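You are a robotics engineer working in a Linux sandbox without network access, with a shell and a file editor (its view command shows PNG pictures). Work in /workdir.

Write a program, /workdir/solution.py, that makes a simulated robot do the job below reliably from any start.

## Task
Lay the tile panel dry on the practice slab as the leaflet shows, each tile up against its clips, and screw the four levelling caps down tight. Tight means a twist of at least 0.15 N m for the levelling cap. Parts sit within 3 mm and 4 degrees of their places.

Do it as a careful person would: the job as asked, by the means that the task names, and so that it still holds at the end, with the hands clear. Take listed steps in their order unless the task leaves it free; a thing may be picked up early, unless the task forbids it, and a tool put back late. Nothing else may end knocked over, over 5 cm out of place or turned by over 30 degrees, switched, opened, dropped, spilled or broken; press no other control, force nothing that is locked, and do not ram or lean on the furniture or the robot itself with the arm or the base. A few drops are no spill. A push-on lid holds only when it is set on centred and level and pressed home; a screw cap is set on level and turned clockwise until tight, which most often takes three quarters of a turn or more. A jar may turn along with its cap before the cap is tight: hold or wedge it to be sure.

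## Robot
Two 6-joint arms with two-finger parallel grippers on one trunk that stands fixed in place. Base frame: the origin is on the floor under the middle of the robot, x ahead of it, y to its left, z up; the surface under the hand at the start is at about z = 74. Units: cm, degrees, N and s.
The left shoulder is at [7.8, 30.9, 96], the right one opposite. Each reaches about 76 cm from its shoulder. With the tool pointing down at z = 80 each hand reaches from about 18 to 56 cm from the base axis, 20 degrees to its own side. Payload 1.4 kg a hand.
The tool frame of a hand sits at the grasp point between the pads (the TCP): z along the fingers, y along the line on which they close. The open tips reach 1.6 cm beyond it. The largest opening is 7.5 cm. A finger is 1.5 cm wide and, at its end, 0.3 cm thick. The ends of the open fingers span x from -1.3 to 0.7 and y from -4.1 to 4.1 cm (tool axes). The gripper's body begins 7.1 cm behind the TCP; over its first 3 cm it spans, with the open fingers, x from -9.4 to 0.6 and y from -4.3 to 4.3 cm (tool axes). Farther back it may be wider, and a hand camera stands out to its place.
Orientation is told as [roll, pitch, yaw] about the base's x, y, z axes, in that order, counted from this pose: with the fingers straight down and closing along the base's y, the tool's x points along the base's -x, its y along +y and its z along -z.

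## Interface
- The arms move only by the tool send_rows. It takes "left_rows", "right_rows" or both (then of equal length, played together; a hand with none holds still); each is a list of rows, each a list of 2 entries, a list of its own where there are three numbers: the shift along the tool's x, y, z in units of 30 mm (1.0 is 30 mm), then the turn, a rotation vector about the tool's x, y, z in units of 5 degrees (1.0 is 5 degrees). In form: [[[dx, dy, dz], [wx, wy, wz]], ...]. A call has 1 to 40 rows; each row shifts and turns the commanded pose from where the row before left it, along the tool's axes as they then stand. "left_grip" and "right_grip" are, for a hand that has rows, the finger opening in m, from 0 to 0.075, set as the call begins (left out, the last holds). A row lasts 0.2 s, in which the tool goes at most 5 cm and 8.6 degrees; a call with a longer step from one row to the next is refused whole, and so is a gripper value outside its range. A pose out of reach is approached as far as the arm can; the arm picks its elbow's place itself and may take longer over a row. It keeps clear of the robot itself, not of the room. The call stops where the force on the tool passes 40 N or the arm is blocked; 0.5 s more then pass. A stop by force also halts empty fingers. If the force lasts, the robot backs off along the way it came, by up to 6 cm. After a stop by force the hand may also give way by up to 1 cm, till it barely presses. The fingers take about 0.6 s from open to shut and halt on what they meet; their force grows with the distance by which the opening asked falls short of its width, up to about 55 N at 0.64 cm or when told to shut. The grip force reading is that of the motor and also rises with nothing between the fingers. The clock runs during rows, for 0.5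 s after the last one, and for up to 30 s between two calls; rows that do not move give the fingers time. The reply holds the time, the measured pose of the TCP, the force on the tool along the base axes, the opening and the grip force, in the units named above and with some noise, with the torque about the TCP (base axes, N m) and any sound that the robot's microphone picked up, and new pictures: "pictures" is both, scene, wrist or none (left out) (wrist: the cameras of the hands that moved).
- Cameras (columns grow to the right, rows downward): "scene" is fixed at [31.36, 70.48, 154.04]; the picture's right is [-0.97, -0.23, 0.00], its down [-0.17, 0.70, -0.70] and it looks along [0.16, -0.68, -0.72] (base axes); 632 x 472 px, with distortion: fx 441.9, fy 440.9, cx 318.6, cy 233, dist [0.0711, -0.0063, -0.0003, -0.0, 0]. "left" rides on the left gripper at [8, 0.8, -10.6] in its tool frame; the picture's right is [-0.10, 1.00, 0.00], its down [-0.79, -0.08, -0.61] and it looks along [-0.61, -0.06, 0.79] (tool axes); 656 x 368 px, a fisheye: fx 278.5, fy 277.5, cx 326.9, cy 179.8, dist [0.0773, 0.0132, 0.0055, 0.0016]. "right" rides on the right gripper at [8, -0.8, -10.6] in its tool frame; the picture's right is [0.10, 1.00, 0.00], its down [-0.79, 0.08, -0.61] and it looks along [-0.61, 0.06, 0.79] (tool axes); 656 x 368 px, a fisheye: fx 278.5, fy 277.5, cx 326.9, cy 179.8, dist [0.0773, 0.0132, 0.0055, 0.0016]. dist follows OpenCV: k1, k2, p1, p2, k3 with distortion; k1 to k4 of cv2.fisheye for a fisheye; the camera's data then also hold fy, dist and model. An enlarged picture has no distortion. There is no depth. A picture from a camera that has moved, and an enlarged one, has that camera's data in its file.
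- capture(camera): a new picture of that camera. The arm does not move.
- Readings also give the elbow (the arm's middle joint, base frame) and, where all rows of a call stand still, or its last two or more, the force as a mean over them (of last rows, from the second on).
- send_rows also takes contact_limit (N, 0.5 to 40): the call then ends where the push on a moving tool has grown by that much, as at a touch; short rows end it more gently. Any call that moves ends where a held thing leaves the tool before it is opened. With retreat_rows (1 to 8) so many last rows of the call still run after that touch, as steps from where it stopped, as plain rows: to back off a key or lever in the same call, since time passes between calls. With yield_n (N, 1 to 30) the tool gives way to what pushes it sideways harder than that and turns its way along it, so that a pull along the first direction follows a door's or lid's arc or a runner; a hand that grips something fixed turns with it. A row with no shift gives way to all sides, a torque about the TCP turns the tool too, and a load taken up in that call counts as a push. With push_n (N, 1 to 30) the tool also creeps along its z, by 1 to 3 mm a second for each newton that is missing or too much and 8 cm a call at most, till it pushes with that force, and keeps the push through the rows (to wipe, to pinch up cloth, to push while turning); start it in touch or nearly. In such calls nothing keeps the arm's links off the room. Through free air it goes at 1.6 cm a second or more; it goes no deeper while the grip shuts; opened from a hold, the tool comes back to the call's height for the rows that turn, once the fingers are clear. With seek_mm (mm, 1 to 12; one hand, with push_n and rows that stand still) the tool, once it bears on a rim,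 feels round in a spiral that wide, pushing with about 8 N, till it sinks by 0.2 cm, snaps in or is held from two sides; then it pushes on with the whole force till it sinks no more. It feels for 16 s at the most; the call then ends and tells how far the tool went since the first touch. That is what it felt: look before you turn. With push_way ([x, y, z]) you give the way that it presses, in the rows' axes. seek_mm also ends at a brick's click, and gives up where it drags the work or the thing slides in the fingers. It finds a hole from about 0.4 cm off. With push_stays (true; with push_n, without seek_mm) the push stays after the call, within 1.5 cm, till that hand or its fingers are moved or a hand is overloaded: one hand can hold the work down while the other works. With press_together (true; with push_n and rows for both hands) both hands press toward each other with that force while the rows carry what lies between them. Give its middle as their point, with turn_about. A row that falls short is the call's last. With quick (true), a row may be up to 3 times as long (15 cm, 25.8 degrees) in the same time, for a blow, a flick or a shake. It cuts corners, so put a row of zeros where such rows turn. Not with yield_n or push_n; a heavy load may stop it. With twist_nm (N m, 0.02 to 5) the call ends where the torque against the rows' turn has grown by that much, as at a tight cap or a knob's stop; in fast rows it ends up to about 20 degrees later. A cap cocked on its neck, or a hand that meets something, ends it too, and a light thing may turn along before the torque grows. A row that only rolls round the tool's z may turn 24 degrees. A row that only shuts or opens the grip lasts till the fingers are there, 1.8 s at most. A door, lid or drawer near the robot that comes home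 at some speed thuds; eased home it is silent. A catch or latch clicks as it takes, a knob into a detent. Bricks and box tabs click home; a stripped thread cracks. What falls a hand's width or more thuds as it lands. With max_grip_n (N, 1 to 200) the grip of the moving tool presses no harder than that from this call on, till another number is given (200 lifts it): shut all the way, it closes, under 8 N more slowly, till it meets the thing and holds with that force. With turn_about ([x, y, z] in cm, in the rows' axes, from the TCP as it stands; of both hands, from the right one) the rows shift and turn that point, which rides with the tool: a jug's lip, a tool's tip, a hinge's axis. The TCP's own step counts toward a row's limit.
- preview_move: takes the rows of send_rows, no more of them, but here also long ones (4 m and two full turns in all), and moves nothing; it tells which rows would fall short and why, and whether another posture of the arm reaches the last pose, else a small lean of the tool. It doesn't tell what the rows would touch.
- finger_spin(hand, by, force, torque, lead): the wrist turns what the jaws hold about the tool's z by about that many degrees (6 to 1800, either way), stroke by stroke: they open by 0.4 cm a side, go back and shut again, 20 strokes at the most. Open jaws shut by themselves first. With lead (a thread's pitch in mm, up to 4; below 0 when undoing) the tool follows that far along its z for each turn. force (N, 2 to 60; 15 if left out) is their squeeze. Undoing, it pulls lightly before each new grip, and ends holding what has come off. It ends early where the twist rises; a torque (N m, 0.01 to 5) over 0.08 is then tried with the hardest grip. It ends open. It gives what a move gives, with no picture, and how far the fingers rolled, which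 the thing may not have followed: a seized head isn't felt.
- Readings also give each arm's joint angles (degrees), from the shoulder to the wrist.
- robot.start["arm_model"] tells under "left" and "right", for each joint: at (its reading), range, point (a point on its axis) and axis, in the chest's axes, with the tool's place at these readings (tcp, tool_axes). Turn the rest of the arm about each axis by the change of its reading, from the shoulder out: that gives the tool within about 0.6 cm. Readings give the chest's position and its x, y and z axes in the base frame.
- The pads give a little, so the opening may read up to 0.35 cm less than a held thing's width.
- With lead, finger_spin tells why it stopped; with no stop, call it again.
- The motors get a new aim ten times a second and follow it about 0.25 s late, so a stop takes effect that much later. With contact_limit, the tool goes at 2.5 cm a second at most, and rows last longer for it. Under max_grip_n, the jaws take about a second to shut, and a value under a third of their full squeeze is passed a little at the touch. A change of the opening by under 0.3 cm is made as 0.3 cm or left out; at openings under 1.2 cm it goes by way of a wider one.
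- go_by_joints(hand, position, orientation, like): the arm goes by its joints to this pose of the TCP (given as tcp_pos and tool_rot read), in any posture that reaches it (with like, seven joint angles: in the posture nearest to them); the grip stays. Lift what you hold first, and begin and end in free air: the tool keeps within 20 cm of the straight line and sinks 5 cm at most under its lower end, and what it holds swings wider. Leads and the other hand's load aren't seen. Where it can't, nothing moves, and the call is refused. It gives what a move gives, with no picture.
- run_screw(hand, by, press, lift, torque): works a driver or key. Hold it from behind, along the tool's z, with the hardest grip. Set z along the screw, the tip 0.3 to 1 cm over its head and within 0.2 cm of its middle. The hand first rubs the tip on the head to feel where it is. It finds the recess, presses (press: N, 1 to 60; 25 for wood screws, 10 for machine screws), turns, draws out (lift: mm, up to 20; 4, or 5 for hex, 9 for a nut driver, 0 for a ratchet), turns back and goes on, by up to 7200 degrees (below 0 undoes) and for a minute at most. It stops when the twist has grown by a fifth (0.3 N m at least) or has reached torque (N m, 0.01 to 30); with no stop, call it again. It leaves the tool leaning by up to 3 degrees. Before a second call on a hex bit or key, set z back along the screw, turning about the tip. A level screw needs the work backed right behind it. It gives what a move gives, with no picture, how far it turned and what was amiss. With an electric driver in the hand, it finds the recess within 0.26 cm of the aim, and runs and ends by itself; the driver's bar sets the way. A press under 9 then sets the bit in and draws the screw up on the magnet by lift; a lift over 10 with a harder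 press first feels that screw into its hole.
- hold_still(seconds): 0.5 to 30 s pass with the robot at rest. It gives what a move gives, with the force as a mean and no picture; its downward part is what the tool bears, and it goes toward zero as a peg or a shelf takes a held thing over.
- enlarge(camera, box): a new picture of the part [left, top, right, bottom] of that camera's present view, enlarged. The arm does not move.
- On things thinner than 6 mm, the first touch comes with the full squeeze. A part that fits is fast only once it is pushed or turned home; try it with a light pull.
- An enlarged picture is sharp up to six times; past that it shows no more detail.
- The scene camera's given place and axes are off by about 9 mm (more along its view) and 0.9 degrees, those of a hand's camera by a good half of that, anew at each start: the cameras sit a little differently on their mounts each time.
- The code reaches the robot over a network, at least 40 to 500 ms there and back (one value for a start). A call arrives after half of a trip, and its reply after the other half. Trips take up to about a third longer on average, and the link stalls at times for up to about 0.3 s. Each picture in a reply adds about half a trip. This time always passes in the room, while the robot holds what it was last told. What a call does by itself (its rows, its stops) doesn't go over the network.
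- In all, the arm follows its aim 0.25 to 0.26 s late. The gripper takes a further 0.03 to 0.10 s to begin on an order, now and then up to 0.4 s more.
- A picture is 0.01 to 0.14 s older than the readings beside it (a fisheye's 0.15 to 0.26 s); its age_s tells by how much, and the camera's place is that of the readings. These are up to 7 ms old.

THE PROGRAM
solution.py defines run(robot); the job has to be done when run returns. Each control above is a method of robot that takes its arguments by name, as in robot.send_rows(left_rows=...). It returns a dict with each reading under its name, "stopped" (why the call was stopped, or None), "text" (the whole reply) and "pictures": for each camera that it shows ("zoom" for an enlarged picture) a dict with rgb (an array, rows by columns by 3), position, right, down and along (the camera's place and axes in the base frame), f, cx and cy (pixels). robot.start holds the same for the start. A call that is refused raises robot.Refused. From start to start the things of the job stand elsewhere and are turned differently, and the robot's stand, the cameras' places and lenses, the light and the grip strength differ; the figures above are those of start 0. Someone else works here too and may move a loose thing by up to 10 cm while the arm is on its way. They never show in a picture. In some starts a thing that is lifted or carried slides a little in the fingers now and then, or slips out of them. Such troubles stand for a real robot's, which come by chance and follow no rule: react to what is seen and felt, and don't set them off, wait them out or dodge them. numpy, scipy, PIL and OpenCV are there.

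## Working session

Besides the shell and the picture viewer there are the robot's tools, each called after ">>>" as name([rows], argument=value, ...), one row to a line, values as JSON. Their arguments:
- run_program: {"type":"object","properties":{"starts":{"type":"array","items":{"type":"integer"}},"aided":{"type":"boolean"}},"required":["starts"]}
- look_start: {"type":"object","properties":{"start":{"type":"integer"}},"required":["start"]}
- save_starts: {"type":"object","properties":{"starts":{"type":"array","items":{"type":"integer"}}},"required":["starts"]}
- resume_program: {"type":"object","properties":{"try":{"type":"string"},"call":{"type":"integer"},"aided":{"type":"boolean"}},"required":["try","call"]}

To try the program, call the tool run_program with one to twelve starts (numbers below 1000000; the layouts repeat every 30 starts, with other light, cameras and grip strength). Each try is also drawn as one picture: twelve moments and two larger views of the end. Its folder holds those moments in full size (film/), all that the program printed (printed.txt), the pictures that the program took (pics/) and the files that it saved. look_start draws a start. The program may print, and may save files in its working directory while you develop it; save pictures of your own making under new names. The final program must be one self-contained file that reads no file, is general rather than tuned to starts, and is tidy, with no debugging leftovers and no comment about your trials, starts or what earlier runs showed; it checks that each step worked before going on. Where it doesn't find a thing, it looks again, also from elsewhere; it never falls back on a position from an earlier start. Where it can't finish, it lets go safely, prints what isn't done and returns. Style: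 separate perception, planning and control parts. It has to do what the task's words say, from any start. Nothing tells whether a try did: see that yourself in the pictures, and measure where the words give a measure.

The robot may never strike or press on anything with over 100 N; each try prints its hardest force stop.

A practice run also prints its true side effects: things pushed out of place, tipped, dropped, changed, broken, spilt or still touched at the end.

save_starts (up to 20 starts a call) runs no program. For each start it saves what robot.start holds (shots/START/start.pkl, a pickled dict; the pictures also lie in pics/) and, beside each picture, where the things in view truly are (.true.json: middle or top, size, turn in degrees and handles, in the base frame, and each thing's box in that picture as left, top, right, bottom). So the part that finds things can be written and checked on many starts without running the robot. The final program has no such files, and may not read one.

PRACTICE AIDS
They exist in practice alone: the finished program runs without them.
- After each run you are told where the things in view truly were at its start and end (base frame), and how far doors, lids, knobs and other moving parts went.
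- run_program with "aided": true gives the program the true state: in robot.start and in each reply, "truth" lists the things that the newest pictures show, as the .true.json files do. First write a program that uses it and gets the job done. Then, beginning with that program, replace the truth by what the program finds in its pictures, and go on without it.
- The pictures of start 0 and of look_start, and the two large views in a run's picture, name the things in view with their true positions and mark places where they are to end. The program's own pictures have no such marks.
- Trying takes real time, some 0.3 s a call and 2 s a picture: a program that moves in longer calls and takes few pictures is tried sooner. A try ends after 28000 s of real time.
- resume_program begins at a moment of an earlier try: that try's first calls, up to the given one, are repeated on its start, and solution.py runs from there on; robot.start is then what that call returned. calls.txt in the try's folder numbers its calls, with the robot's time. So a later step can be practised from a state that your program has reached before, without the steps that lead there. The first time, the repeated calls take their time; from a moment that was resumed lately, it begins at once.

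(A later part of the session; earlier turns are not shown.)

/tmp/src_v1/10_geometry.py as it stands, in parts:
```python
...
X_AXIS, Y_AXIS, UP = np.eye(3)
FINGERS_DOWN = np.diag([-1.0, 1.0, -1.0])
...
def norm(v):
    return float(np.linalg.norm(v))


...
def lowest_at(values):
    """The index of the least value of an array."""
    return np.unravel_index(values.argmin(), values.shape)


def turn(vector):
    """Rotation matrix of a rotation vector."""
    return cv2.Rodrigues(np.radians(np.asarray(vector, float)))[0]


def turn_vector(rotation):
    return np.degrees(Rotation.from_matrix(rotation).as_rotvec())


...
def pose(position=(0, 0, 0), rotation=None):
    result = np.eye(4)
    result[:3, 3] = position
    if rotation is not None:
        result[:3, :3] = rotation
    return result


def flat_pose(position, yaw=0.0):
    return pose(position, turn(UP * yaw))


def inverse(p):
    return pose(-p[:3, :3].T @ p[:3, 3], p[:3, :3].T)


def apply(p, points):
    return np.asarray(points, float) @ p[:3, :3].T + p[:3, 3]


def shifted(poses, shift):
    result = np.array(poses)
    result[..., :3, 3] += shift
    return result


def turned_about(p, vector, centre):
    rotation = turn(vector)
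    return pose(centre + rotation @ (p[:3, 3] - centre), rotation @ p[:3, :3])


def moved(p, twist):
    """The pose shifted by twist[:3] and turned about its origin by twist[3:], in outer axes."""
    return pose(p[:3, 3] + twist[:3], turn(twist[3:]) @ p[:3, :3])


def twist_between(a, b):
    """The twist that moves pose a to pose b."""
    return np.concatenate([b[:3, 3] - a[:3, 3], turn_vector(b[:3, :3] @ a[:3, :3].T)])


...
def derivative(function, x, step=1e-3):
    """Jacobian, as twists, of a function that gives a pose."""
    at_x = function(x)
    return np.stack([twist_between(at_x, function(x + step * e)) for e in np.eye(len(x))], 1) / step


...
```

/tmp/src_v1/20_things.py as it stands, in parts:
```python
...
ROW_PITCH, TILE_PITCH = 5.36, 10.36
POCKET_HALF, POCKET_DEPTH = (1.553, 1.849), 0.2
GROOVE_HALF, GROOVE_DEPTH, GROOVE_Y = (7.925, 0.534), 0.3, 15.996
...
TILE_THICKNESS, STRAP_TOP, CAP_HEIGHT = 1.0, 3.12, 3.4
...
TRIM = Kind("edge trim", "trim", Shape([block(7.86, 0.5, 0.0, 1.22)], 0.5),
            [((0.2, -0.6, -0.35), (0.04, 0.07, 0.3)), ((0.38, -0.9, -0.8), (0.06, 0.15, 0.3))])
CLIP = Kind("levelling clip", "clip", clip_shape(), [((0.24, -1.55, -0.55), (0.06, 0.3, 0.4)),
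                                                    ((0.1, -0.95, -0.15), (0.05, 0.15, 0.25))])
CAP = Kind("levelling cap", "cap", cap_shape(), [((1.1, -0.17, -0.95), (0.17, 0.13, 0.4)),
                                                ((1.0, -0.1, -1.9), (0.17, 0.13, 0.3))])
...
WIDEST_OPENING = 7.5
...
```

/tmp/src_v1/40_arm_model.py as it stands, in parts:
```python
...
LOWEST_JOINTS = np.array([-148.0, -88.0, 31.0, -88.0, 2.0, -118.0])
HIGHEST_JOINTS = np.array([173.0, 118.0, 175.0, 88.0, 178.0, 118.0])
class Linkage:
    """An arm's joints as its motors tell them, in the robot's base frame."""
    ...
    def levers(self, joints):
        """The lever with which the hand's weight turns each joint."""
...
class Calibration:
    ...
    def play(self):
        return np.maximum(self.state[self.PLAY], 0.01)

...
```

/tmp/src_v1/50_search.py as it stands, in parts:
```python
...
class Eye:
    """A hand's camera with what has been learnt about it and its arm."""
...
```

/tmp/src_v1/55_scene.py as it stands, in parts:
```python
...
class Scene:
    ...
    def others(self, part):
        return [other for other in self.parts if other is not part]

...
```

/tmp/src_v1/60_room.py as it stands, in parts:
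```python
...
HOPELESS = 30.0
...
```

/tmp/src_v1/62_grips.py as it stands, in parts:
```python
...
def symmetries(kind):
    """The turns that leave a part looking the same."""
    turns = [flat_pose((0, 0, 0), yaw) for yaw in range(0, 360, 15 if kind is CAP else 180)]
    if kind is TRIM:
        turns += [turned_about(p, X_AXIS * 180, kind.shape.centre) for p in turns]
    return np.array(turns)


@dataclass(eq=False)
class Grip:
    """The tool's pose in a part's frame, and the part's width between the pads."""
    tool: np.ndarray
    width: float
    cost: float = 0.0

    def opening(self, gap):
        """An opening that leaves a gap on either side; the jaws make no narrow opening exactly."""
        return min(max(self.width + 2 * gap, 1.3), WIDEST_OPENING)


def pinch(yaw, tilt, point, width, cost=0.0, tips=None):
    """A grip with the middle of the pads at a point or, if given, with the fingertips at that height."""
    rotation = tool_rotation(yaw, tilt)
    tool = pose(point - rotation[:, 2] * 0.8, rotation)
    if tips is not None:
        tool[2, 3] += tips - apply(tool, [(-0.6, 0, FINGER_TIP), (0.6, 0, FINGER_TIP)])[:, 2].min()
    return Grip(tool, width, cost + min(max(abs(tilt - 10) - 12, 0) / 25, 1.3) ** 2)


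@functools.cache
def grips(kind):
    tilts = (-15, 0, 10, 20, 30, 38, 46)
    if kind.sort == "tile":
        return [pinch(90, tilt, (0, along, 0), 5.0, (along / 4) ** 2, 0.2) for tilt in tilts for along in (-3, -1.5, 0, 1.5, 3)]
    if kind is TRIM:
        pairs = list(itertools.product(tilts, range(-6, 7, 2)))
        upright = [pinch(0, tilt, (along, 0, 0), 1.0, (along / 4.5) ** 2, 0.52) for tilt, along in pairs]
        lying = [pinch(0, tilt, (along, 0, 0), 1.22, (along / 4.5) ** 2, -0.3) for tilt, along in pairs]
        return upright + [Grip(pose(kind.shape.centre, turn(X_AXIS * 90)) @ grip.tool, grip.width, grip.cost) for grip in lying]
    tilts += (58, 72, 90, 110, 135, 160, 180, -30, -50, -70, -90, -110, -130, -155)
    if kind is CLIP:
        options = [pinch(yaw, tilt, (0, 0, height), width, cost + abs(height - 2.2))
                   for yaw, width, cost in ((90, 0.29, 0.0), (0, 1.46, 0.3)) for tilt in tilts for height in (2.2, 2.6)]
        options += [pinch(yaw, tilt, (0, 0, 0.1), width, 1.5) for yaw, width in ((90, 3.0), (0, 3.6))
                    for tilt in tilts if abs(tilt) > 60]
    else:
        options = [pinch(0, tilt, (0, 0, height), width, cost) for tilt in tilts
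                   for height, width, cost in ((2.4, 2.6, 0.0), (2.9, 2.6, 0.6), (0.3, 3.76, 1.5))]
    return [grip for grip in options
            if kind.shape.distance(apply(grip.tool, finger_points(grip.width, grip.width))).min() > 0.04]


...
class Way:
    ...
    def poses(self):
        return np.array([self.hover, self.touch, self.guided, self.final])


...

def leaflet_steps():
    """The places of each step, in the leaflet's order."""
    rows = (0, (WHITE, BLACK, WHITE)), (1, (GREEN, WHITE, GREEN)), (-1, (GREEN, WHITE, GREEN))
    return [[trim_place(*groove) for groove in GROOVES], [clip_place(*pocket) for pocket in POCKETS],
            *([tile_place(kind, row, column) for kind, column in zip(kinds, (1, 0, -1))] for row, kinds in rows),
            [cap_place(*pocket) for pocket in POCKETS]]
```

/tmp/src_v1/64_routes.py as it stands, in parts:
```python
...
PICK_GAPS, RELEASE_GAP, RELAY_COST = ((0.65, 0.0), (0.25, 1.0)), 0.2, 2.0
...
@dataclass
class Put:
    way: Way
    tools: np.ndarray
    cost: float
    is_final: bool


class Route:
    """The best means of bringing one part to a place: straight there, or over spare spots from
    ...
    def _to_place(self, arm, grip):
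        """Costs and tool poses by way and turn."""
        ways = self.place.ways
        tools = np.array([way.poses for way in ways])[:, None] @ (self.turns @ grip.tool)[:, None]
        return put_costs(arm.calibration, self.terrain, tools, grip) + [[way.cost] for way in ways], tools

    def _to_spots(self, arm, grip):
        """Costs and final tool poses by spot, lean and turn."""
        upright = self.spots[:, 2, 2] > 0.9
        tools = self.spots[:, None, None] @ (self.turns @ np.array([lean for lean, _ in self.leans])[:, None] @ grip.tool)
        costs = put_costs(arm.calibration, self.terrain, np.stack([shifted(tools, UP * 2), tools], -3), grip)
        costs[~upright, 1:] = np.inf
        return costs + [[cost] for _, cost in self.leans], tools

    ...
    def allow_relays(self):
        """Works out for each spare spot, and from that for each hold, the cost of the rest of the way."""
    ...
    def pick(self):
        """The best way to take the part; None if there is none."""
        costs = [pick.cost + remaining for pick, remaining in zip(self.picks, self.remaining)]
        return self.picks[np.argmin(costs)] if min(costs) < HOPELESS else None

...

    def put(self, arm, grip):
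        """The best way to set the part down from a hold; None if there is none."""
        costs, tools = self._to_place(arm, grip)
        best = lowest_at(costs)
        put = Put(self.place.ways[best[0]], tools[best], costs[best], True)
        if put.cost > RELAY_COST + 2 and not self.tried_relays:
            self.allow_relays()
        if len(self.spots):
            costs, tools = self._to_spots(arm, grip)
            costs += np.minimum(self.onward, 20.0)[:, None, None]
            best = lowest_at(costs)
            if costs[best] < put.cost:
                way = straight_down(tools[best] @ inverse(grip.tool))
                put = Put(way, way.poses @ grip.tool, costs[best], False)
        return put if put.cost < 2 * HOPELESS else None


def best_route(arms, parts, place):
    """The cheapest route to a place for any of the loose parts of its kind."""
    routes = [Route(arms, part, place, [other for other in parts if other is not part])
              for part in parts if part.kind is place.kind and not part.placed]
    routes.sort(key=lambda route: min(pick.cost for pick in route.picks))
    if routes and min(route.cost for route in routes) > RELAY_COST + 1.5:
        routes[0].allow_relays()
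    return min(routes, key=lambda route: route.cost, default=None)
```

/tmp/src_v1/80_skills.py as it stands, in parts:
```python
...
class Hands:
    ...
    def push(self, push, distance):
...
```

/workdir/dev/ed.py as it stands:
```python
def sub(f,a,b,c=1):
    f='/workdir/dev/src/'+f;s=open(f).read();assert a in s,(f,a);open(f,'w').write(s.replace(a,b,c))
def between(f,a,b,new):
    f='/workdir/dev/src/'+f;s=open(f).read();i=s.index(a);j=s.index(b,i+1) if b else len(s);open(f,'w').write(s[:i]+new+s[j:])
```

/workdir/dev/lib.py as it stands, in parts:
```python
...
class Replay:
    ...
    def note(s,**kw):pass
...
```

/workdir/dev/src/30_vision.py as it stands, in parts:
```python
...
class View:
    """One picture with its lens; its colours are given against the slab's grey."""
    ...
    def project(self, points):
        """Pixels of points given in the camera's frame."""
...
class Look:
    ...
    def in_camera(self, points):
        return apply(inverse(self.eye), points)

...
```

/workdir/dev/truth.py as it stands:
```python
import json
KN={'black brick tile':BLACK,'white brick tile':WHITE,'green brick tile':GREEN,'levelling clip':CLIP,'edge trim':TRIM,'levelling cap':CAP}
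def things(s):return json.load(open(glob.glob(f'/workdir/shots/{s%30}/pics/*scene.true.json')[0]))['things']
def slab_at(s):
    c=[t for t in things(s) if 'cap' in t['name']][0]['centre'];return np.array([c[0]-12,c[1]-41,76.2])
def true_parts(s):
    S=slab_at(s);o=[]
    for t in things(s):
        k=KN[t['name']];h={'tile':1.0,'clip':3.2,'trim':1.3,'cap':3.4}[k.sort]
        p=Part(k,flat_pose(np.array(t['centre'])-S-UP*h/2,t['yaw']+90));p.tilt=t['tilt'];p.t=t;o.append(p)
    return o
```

```bash
cd /workdir/dev; cat > src/70_arm.py <<'E'


# =============================================================================
# Control: moving a soft arm whose joints stick
# =============================================================================

ROW_SHIFT, ROW_TURN, MOST_ROWS = 30.0 / 10, 5.0, 40
JOINT_STIFFNESS = np.array([0.7, 1.4, 1.4, 0.11, 0.11, 0.11])


def read_pose(reply, hand):
    rotation = Rotation.from_euler("xyz", reply[hand + "_tool_rot"], degrees=True).as_matrix()
    return pose(reply[hand + "_tcp_pos"], rotation @ FINGERS_DOWN)


def eased(count):
    """Shares of a way for that many rows, starting and ending gently."""
    speeds = np.minimum(np.minimum(np.arange(1, count + 1), np.arange(count, 0, -1)), 3)
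    return np.cumsum(speeds) / speeds.sum()


class Stopped(Exception):
    """The robot has ended a move by itself: the hand met something, or lost what it held."""


class Lag:
    """By how many degrees each joint trails its command, learnt by a Kalman filter for each.

    The terms are a middle, the friction against either way, the growth of both with the lever of
    the hand's weight, and the sag under a load."""

    USUAL = [(0.03, -0.13, -0.38, 0.08, -0.03, 0.03), (0.35, 1.47, 0.9, 0.75, 0.7, 0.63),
             (0.0, -0.1, 0.0, 0.0, 0.35, 0.0), (0.0, 0.28, 0.0, 0.15, 0.0, 0.0), (1.0,) * 6]
    SIGMAS = [(0.1, 0.12, 0.22, 0.15, 0.07, 0.1), (0.05, 0.07, 0.1, 0.1, 0.05, 0.06),
              (0.0, 0.1, 0.25, 0.2, 0.15, 0.0), (0.0, 0.05, 0.2, 0.1, 0.05, 0.0), (0.35,) * 6]
    SCATTER = np.array([0.12, 0.22, 0.33, 0.26, 0.13, 0.14])

    def __init__(self):
        self.weights = np.array(self.USUAL).T
        self.spread = np.array([np.diag(sigmas ** 2) for sigmas in np.array(self.SIGMAS).T])

    @staticmethod
    def terms(directions, levers, sag):
        return np.stack([np.ones(6), directions, levers / 10, directions * levers / 10, sag], 1)

    def lead(self, *state):
        return (self.weights * self.terms(*state)).sum(axis=1)

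    def learn(self, trails, directions, levers, sag):
        terms = self.terms(directions, levers, sag)
        misfits = trails - (self.weights * terms).sum(axis=1)
        for j in np.flatnonzero(directions):
            shared = self.spread[j] @ terms[j]
            expected = terms[j] @ shared + self.SCATTER[j] ** 2
            gain = shared / max(expected, misfits[j] ** 2 / 6)
            self.weights[j] += gain * misfits[j]
            self.spread[j] -= np.outer(gain, shared)


class Arm:
    """One arm. It leads its commands by the joints' lag, and by what they give under a force.

    load is the weight in the hand and its point in the tool frame; bend is the part of the
    command that makes the tool press on something."""

    def __init__(self, robot, hand):
        self.robot, self.hand, self.side = robot, hand, 1 if hand == "left" else -1
        start = robot.start
        self.linkage = Linkage(self.side, start["chest position"])
        self.eye = Eye(self.linkage, start["pictures"][hand], read_pose(start, hand))
        self.calibration, self.lag = self.eye.calibration, Lag()
        self.load, self.bend, self.came = None, np.zeros(6), np.zeros(6)
        self.aim = read_pose(start, hand)
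        self.joints, self.slack = self.linkage.joints(self.aim), np.zeros(6)
        self._take(start)
        self.goal = self.posture

    @property
    def tool(self):
        return self.calibration.tool(self.joints, self.slack)

    @property
    def posture(self):
        """The joints' readings without their play."""
        return self.joints - self.calibration.play * self.slack

    @property
    def command(self):
        return self.linkage.joints(self.aim)

    def _take(self, reply):
        """Takes up the readings of a reply; the joints and the tool's pose refine each other."""
        coarse = np.delete(reply[self.hand + "_joint angles"], 2)
        weights = 1 / np.array([0.006] * 3 + [0.03] * 3)
        slope = derivative(self.linkage.tool, coarse) * weights[:, None]
        misfit = twist_between(self.linkage.tool(coarse), read_pose(reply, self.hand)) * weights
        joints = coarse + np.linalg.solve(slope.T @ slope + np.eye(6) / 0.03 ** 2, slope.T @ misfit)
        self.slack = np.clip(self.slack + (joints - self.joints) / self.calibration.play, -1, 1)
        self.calibration.travel(joints - self.joints)
        self.joints, self.opening = joints, reply[self.hand + "_grip_width"]
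        return reply

    def give(self, posture, force, point, torque=(0, 0, 0)):
        """By how much the joints give when the tool exerts a force (N) at a point of its own frame,
        and a torque (N m)."""
        slope = derivative(lambda joints: self.calibration.tool(joints, 0.0) @ pose(point), posture)
        return slope.T @ np.r_[np.degrees(force) / 100, torque] / JOINT_STIFFNESS

    def _burden(self, posture):
        """The levers of the hand's weight, and the sag under the load."""
        sag = np.zeros(6) if self.load is None else self.give(posture, UP * self.load[0], self.load[1])
        return self.linkage.levers(posture), sag

    def _rows(self, aims):
        rows = []
        for aim in aims:
            step = inverse(self.aim) @ aim
            shift, spin = step[:3, 3], turn_vector(step[:3, :3])
            parts = max(1, math.ceil(norm(shift) / 4.9), math.ceil(norm(spin) / 8.5))
            for i in range(parts):
                along = turn(spin * i / parts).T @ shift / parts
                rows.append([(along / ROW_SHIFT).tolist(), (spin / parts / ROW_TURN).tolist()])
            self.aim = aim
        return rows

    def send(self, commands, opening=None, **options):
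        """Plays joint commands as rows. Gives the last reply."""
        self.came = np.zeros(6)
        rows = self._rows([self.linkage.tool(np.clip(command, LOWEST_JOINTS + 0.5, HIGHEST_JOINTS - 0.5))
                           for command in commands])
        if opening is not None:
            options[self.hand + "_grip"] = min(max(opening, 0.0), WIDEST_OPENING) / 100
        for first in range(0, len(rows), MOST_ROWS):
            reply = self._take(self.robot.send_rows(**{self.hand + "_rows": rows[first:first + MOST_ROWS]}, **options))
            if reply["stopped"] or "out of reach" in reply["text"]:
                self.take_aim()
                raise Stopped(reply["stopped"] or "out of reach")
        return reply

    def _at_ease(self):
        """The command with which the arm stays where it is and presses on nothing."""
        return self.joints + self.lag.lead(np.zeros(6), *self._burden(self.joints))

    def take_aim(self):
        """Sets the command anew where the arm stands, after the robot has changed it by itself."""
        joints = np.clip(self._at_ease(), LOWEST_JOINTS + 3, HIGHEST_JOINTS - 3)
        for lift in (0.0, 0.5, 1.5, 3.0):
            self.aim = self.linkage.tool(joints + lift * np.array([0, -1, 0.5, 0, 0, 0]))
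            angles = Rotation.from_matrix(self.aim[:3, :3] @ FINGERS_DOWN).as_euler("xyz", degrees=True)
            with contextlib.suppress(self.robot.Refused):
                self._take(self.robot.go_by_joints(hand=self.hand, position=self.aim[:3, 3].tolist(),
                                                   orientation=angles.tolist(),
                                                   like=np.insert(self.joints, 2, 0.0).tolist()))
                break
        self.goal, self.bend = self.posture, np.zeros(6)

    def relax(self):
        """Takes the push out of the arm, so that it stays put when it is freed."""
        self.send([self._at_ease()])
        self.goal, self.bend = self.posture, np.zeros(6)

    def follow(self, postures, speeds, opening=None, press=None):
        """Moves through the postures, to each at about so many cm a row. Gives the ways the joints last turned.

        press is a force, its point and a torque, which build up on the way; the arm then goes on
        from its last goal rather than from where it is, and so keeps its push."""
        way = np.array([self.posture if press is None else self.goal, *postures])
        bend = np.zeros(6) if press is None else self.give(way[-1], *press)
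        tools = [self.linkage.tool(posture) for posture in way]
        steps = [twist_between(a, b) for a, b in zip(tools, tools[1:])]
        lengths = np.cumsum([0.0] + [max(norm(step[:3]) / speed, norm(step[3:]) / min(4 * speed, 7.5), 1e-6)
                                     for step, speed in zip(steps, np.broadcast_to(speeds, len(steps)))])
        count = math.ceil(max(lengths[-1] + min(lengths[-1], 2), np.abs(bend - self.bend).max() / 0.8))
        shares = np.r_[0, eased(count)]
        timed = np.stack([np.interp(shares * lengths[-1], lengths, angles) for angles in way.T], 1)
        commands, directions, run = self._led(timed)
        self.send(commands + self.bend + np.outer(shares, bend - self.bend), opening)
        self.goal, self.bend = way[-1], bend
        if press is None:
            self.slack = np.where(run > 1.5, directions, self.slack)
        REC.note(tag="follow", hand=self.hand, q=self.joints, cmd=self.command, goal=self.goal, dirs=directions, run=run, bend=bend, slack=self.slack, load=self.load, press=press, tool=self.tool)  # DEV
        return directions * (run > 1.0)

    def _led(self, timed):
        """Commands that lead each joint along its timed angles. Small turns back are left out."""
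        ahead, directions, run = self.command - self.bend - timed[0], np.zeros(6), np.zeros(6)
        commands, held, burden = [], timed[0].copy(), self._burden(timed[-1])
        for i, posture in enumerate(timed[1:], 1):
            coming = np.sign(timed[i:] - timed[i - 1:-1])
            same_way = np.cumprod(coming == coming[0], axis=0).sum(axis=0)
            stretch = timed[i - 1 + same_way, np.arange(6)] - held
            going = (np.abs(stretch) > 0.08) | (coming[0] == directions)
            going &= (posture - held) * coming[0] > 0
            run = np.where(going, np.where(coming[0] == directions, run, 0) + np.abs(posture - held), run)
            directions = np.where(going, coming[0], directions)
            ahead = np.where(going, self.lag.lead(directions, *burden) + self.calibration.play * directions, ahead)
            if i == 1:
                commands.append(held + ahead)
            held = np.where(going, posture, held)
            commands.append(held + ahead)
        return np.array(commands), directions, run

    def travel(self, postures, speeds, opening=None):
        """Moves through free air, so that the lag can be learnt once the arm has come to rest."""
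        self.came = self.follow(postures, speeds, opening)

    def glide(self, tools, speeds, opening=None, press=None):
        """Moves the tool along straight lines through some poses."""
        postures, paces = [], []
        start = self.tool if press is None else self.calibration.tool(self.goal, 0.0)
        for a, b, speed in zip([start, *tools], tools, np.broadcast_to(speeds, len(tools))):
            twist = twist_between(a, b)
            count = 1 + int(max(norm(twist[:3]) / 1.5, norm(twist[3:]) / 5))
            postures += [self.calibration.joints(moved(a, twist * (i + 1) / count)) for i in range(count)]
            paces += [speed] * count
        self.follow(postures, paces, opening, press)

    def grip(self, opening, force=None):
        self.send([self.command], opening, **({"max_grip_n": force} if force else {}))

    def picture(self):
        """A picture from the hand's camera once the arm has come to rest."""
        came, pictures = self.came, self.send([self.command], pictures="wrist")["pictures"]
        REC.note(tag="lag", hand=self.hand, trail=self.command - self.joints, came=came, burden=self._burden(self.joints), lead=self.lag.lead(came, *self._burden(self.joints)), weights=self.lag.weights.copy())  # DEV
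        self.lag.learn(self.command - self.joints, came, *self._burden(self.joints))
        return (pictures if self.hand in pictures else self.robot.capture(camera=self.hand)["pictures"])[self.hand]

    def look(self, closely=None):
        """Takes a picture and, if points are given, an enlarged one round them."""
        look = self.eye.look([self.picture()], self.joints, self.slack, self.opening)
        if closely is not None:
            self.enlarge(look, closely)
        return look

    def enlarge(self, look, points):
        wide = look.views[0]
        pixels = wide.project(look.in_camera(points))
        half = np.clip(np.ptp(pixels, axis=0).max() / 2 + 12, 60, 150)
        middle = np.clip((pixels.min(axis=0) + pixels.max(axis=0)) / 2, half, wide.size - half)
        box = [int(v) for v in (*(middle - half), *(middle + half))]
        look.views.append(View(self.robot.enlarge(camera=self.hand, box=box)["pictures"]["zoom"], self.eye.grey))
E
cat tp.py
```

```text
exec(open('/workdir/dev/lib.py').read());exec(open('/workdir/dev/truth.py').read())
class A:
    def __init__(s,h,S):
        s.hand=h;s.calibration=Calibration(Linkage(1 if h=='left' else -1,(0,0,96)),np.eye(4));s.calibration.base=pose(-S)
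def desc(T):
    z=T[:3,2];y=T[:3,1];return f'yaw{math.degrees(math.atan2(-y[0],y[1])):.0f} t{math.degrees(math.asin(-T[2,0])):.0f} r{math.degrees(math.asin(y[2])):.0f}'
def sim(s,v=True):
    S=slab_at(s);arms=[A(h,S) for h in('left','right')];P=true_parts(s)
    while sum(p.kind is CAP for p in P)<4:P.append(Part(CAP,flat_pose((12,41-6*sum(p.kind is CAP for p in P),-1))))
    out=[];t0=time.time();worst=0;rel=0
    for step in leaflet_steps():
        while step:
            R=[best_route(arms,P,pl) for pl in step];r=max(R,key=lambda r:r.cost if r else 0)
            if r is None:out.append('NONE');break
            pk=r.pick()
            if pk is None:out.append('FAIL '+r.place.name);step.remove(r.place);continue
            pu=r.put(pk.arm,pk.grip);worst=max(worst,r.cost)
            if v:print(f'{r.place.name:40s} {r.cost:.1f} {pk.arm.hand} {r.part.centre} {desc(pk.tool)} {pk.cost:.1f} -> {"" if pu.is_final else pu.way.final[:3,3]} {desc(pu.tools[-1])} {pu.cost:.1f}')
            if pu.is_final:r.part.pose=r.place.pose;r.part.placed=True;step.remove(r.place)
            else:
                f=pu.way.final;r.part.pose=flat_pose((*f[:2,3],round(apply(f,r.part.kind.shape.corners)[:,2].min())),yaw_of(f));rel+=1
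            if rel>25:return
    print(s,S[:2],'worst %.1f relays %d %.0fs'%(worst,rel,time.time()-t0),out)
if __name__=='__main__':
    for s in sys.argv[1:]:sim(int(s),len(sys.argv)==2)
```

```bash
cd /workdir/dev; cat > p2.py <<'E'
from ed import *
between('62_grips.py','''@dataclass(eq=False)
class Way:''','def leaflet_steps','''@dataclass
class Stage:
    """A part's pose on its way, the point on which it bears there, and the way it is pushed against its guides."""
    pose: np.ndarray
    point: np.ndarray
    push: np.ndarray


@dataclass(eq=False)
class Way:
    """How a part comes to rest: from that height down to its first stage, then on through the others."""
    stages: list
    height: float
    rest: np.ndarray
    cost: float = 0.0

    @property
    def poses(self):
        return np.array([shifted(self.stages[0].pose, UP * self.height)] + [stage.pose for stage in self.stages])


def straight_down(end, height, rest):
    return Way([Stage(end, end[:3, 3], np.zeros(3))], height, rest)


def edge_first(rest, half, toward, steps, height, cost=0.0):
    """A way on which a part leans toward a corner of its place, touches down a little short of it
    and slides up to the guides there. Each step has the leans toward x and toward y, and by how
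    much the part is short in x and in y."""
    toward, stages = np.array([*toward, 0.0]), []
    corner, guided = toward * (*half, 0.0), np.array([*steps[0][1], 0.0]) > 0
    for leans, short in steps:
        leans, short = np.array([*leans, 0.0]), np.array([*short, 0.0])
        leaning = turned_about(rest, np.cross(UP, toward * leans), rest[:3, 3] + corner)
        stages.append(Stage(shifted(leaning, -toward * short), rest[:3, 3] + corner * (leans > 0) - toward * short,
                            toward * (guided & (short == 0))))
    return Way(stages, height, rest, cost)


@dataclass(eq=False)
class Place:
    """Where a part belongs, and the ways of bringing it there. outward points to where a tile that
    has to be pushed up to its clips comes from."""
    name: str
    kind: Kind
    pose: np.ndarray
    ways: list
    outward: np.ndarray = None
    part: Part = None
    tries: int = 0

    def error(self, part):
        """The twist from this place to a part."""
        turns = [turn_vector(rotation @ self.pose[:3, :3].T) for rotation in (part.pose @ symmetries(self.kind))[:, :3, :3]]
        return np.r_[part.centre - apply(self.pose, self.kind.shape.centre), min(turns, key=norm)]

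    def verdict(self, part):
        """Whether a part sits in this place; None if it has not been measured well enough to tell."""
        errors, limits = np.abs(self.error(part)), SEATING_LIMITS[self.kind.sort]
        sigmas = np.sqrt(np.diag(part.spread))
        return False if (errors - 2 * sigmas > limits).any() else True if (errors + sigmas < limits).all() else None


CORNERS = list(itertools.product((1, -1), repeat=2))
SEATING_LIMITS = {"trim": (0.2, 0.2, 0.22, 8.0, 1.0, 1.5), "clip": (0.16, 0.16, 0.22, 2.2, 2.2, 3.5),
                  "tile": (0.15, 0.25, 0.22, 1.6, 2.5, 2.5), "cap": (0.35, 0.35, 0.3, 5.0, 5.0, 180.0)}
FINGER_ROOM = 0.7


def trim_place(x, y):
    rest = flat_pose((x, y, -GROOVE_DEPTH))
    steps = [((1.3, 15), (0.35, 0.28)), ((1.3, 15), (0, 0.28)), ((0, 15), (0, 0.28)), ((0, 14), (0, 0)), ((0, 3), (0, 0))]
    ways = [edge_first(rest, (7.9, 0.5), corner, steps, 2.0) for corner in CORNERS]
    return Place(f"the edge trim at y = {y:.0f}", TRIM, rest, ways)


def clip_place(x, y):
    rest = flat_pose((x, y, -POCKET_DEPTH))
    ways = [edge_first(rest, (1.54, 1.84), corner, [(leans, (0.36, 0.36)), (leans, (0, 0))], 2.0, (max(leans) - 6) / 15)
            for corner in CORNERS for leans in ((6, 6), (13, 6), (6, 13))]
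    return Place(f"the clip at x = {x:.0f}, y = {y:.0f}", CLIP, rest, ways)


def tile_place(kind, row, column):
    """Tiles of the middle row go down between the clips' straps. The others are set down a little
    farther out, where a finger has room, and are then pushed up to their clips."""
    rest = flat_pose((row * ROW_PITCH, column * TILE_PITCH, 0.0))
    start, ends = shifted(rest, X_AXIS * row * FINGER_ROOM), [-column] if column else (1, -1)
    rolls = [(1, 0)] + [(side, roll) for side in (1, -1) for roll in ((7, 14, 20) if row else (6,))]
    ways = [edge_first(start, (2.5, 5.0), (side, end), [((roll, 7), (0, 0.33)), ((roll, 7), (0, 0)), ((roll, 0.5), (0, 0))],
                       2.2 if row else 3.6, roll / 12) for end in ends for side, roll in rolls]
    name = f"the {kind.name} in the {('near', 'middle', 'far')[row + 1]} row at y = {rest[1, 3]:.0f}"
    return Place(name, kind, rest, ways, X_AXIS * row if row else None)


def cap_place(x, y):
    rest = flat_pose((x, y, TILE_THICKNESS))
    return Place(f"the cap at x = {x:.0f}, y = {y:.0f}", CAP, rest, [straight_down(rest, 2.7, rest)])


''')
sub('62_grips.py','(along / 4.5) ** 2, 0.52)','(along / 4.5) ** 2, 0.6)')
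sub('64_routes.py','''class Put:
    way: Way
    tools: np.ndarray
''','''class Put:
    """poses: those of the way, turned as the part is held."""
    way: Way
    poses: np.ndarray
''')
between('64_routes.py','    def put(self, arm, grip):',None,'''    def put(self, arm, grip):
        """The best way to set the part down from a hold; None if there is none."""
        costs, tools = self._to_place(arm, grip)
        best = lowest_at(costs)
        put = Put(self.place.ways[best[0]], tools[best] @ inverse(grip.tool), costs[best], True)
        if put.cost > RELAY_COST + 2 and not self.tried_relays:
            self.allow_relays()
        if len(self.spots):
            costs, tools = self._to_spots(arm, grip)
            costs += np.minimum(self.onward, 20.0)[:, None, None]
            best = lowest_at(costs)
            if costs[best] < put.cost:
                way = straight_down(tools[best] @ inverse(grip.tool), 2.0, self.spots[best[0]])
                put = Put(way, way.poses, costs[best], False)
        return put if put.cost < 2 * HOPELESS else None


def best_route(arms, candidates, parts, place):
    """The cheapest route to a place for any of some parts."""
    routes = [Route(arms, part, place, [other for other in parts if other is not part]) for part in candidates]
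    routes.sort(key=lambda route: min(pick.cost for pick in route.picks))
    if min(route.cost for route in routes) > RELAY_COST + 1.5:
        routes[0].allow_relays()
    return min(routes, key=lambda route: route.cost)
''')
E
python3 p2.py; grep -n "put_costs" -A6 src/64_routes.py | head -30
```

```text
28:def put_costs(calibration, terrain, tools, grip):
29-    """Costs of ways, given by the tool's poses along them in the last axis but two."""
30-    costs = strain(calibration, tools).max(axis=-1)
31-    possible = np.isfinite(costs)
32-    costs[possible] += terrain.crowding(tools[possible][:, -1], grip.width, grip.opening(RELEASE_GAP))
33-    return costs
34-
--
115:        return put_costs(arm.calibration, self.terrain, tools, grip) + [[way.cost] for way in ways], tools
116-
117-    def _to_spots(self, arm, grip):
118-        """Costs and final tool poses by spot, lean and turn."""
119-        upright = self.spots[:, 2, 2] > 0.9
120-        tools = self.spots[:, None, None] @ (self.turns @ np.array([lean for lean, _ in self.leans])[:, None] @ grip.tool)
121:        costs = put_costs(arm.calibration, self.terrain, np.stack([shifted(tools, UP * 2), tools], -3), grip)
122-        costs[~upright, 1:] = np.inf
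123-        return costs + [[cost] for _, cost in self.leans], tools
124-
125-    def _from_spots(self, arm, grip):
126-        tools = self.spots[:, None] @ (self.turns @ grip.tool)
127-        return pick_costs(arm.calibration, self.terrain, tools, grip, PICK_GAPS[0][0]).min(axis=1) + grip.cost
```

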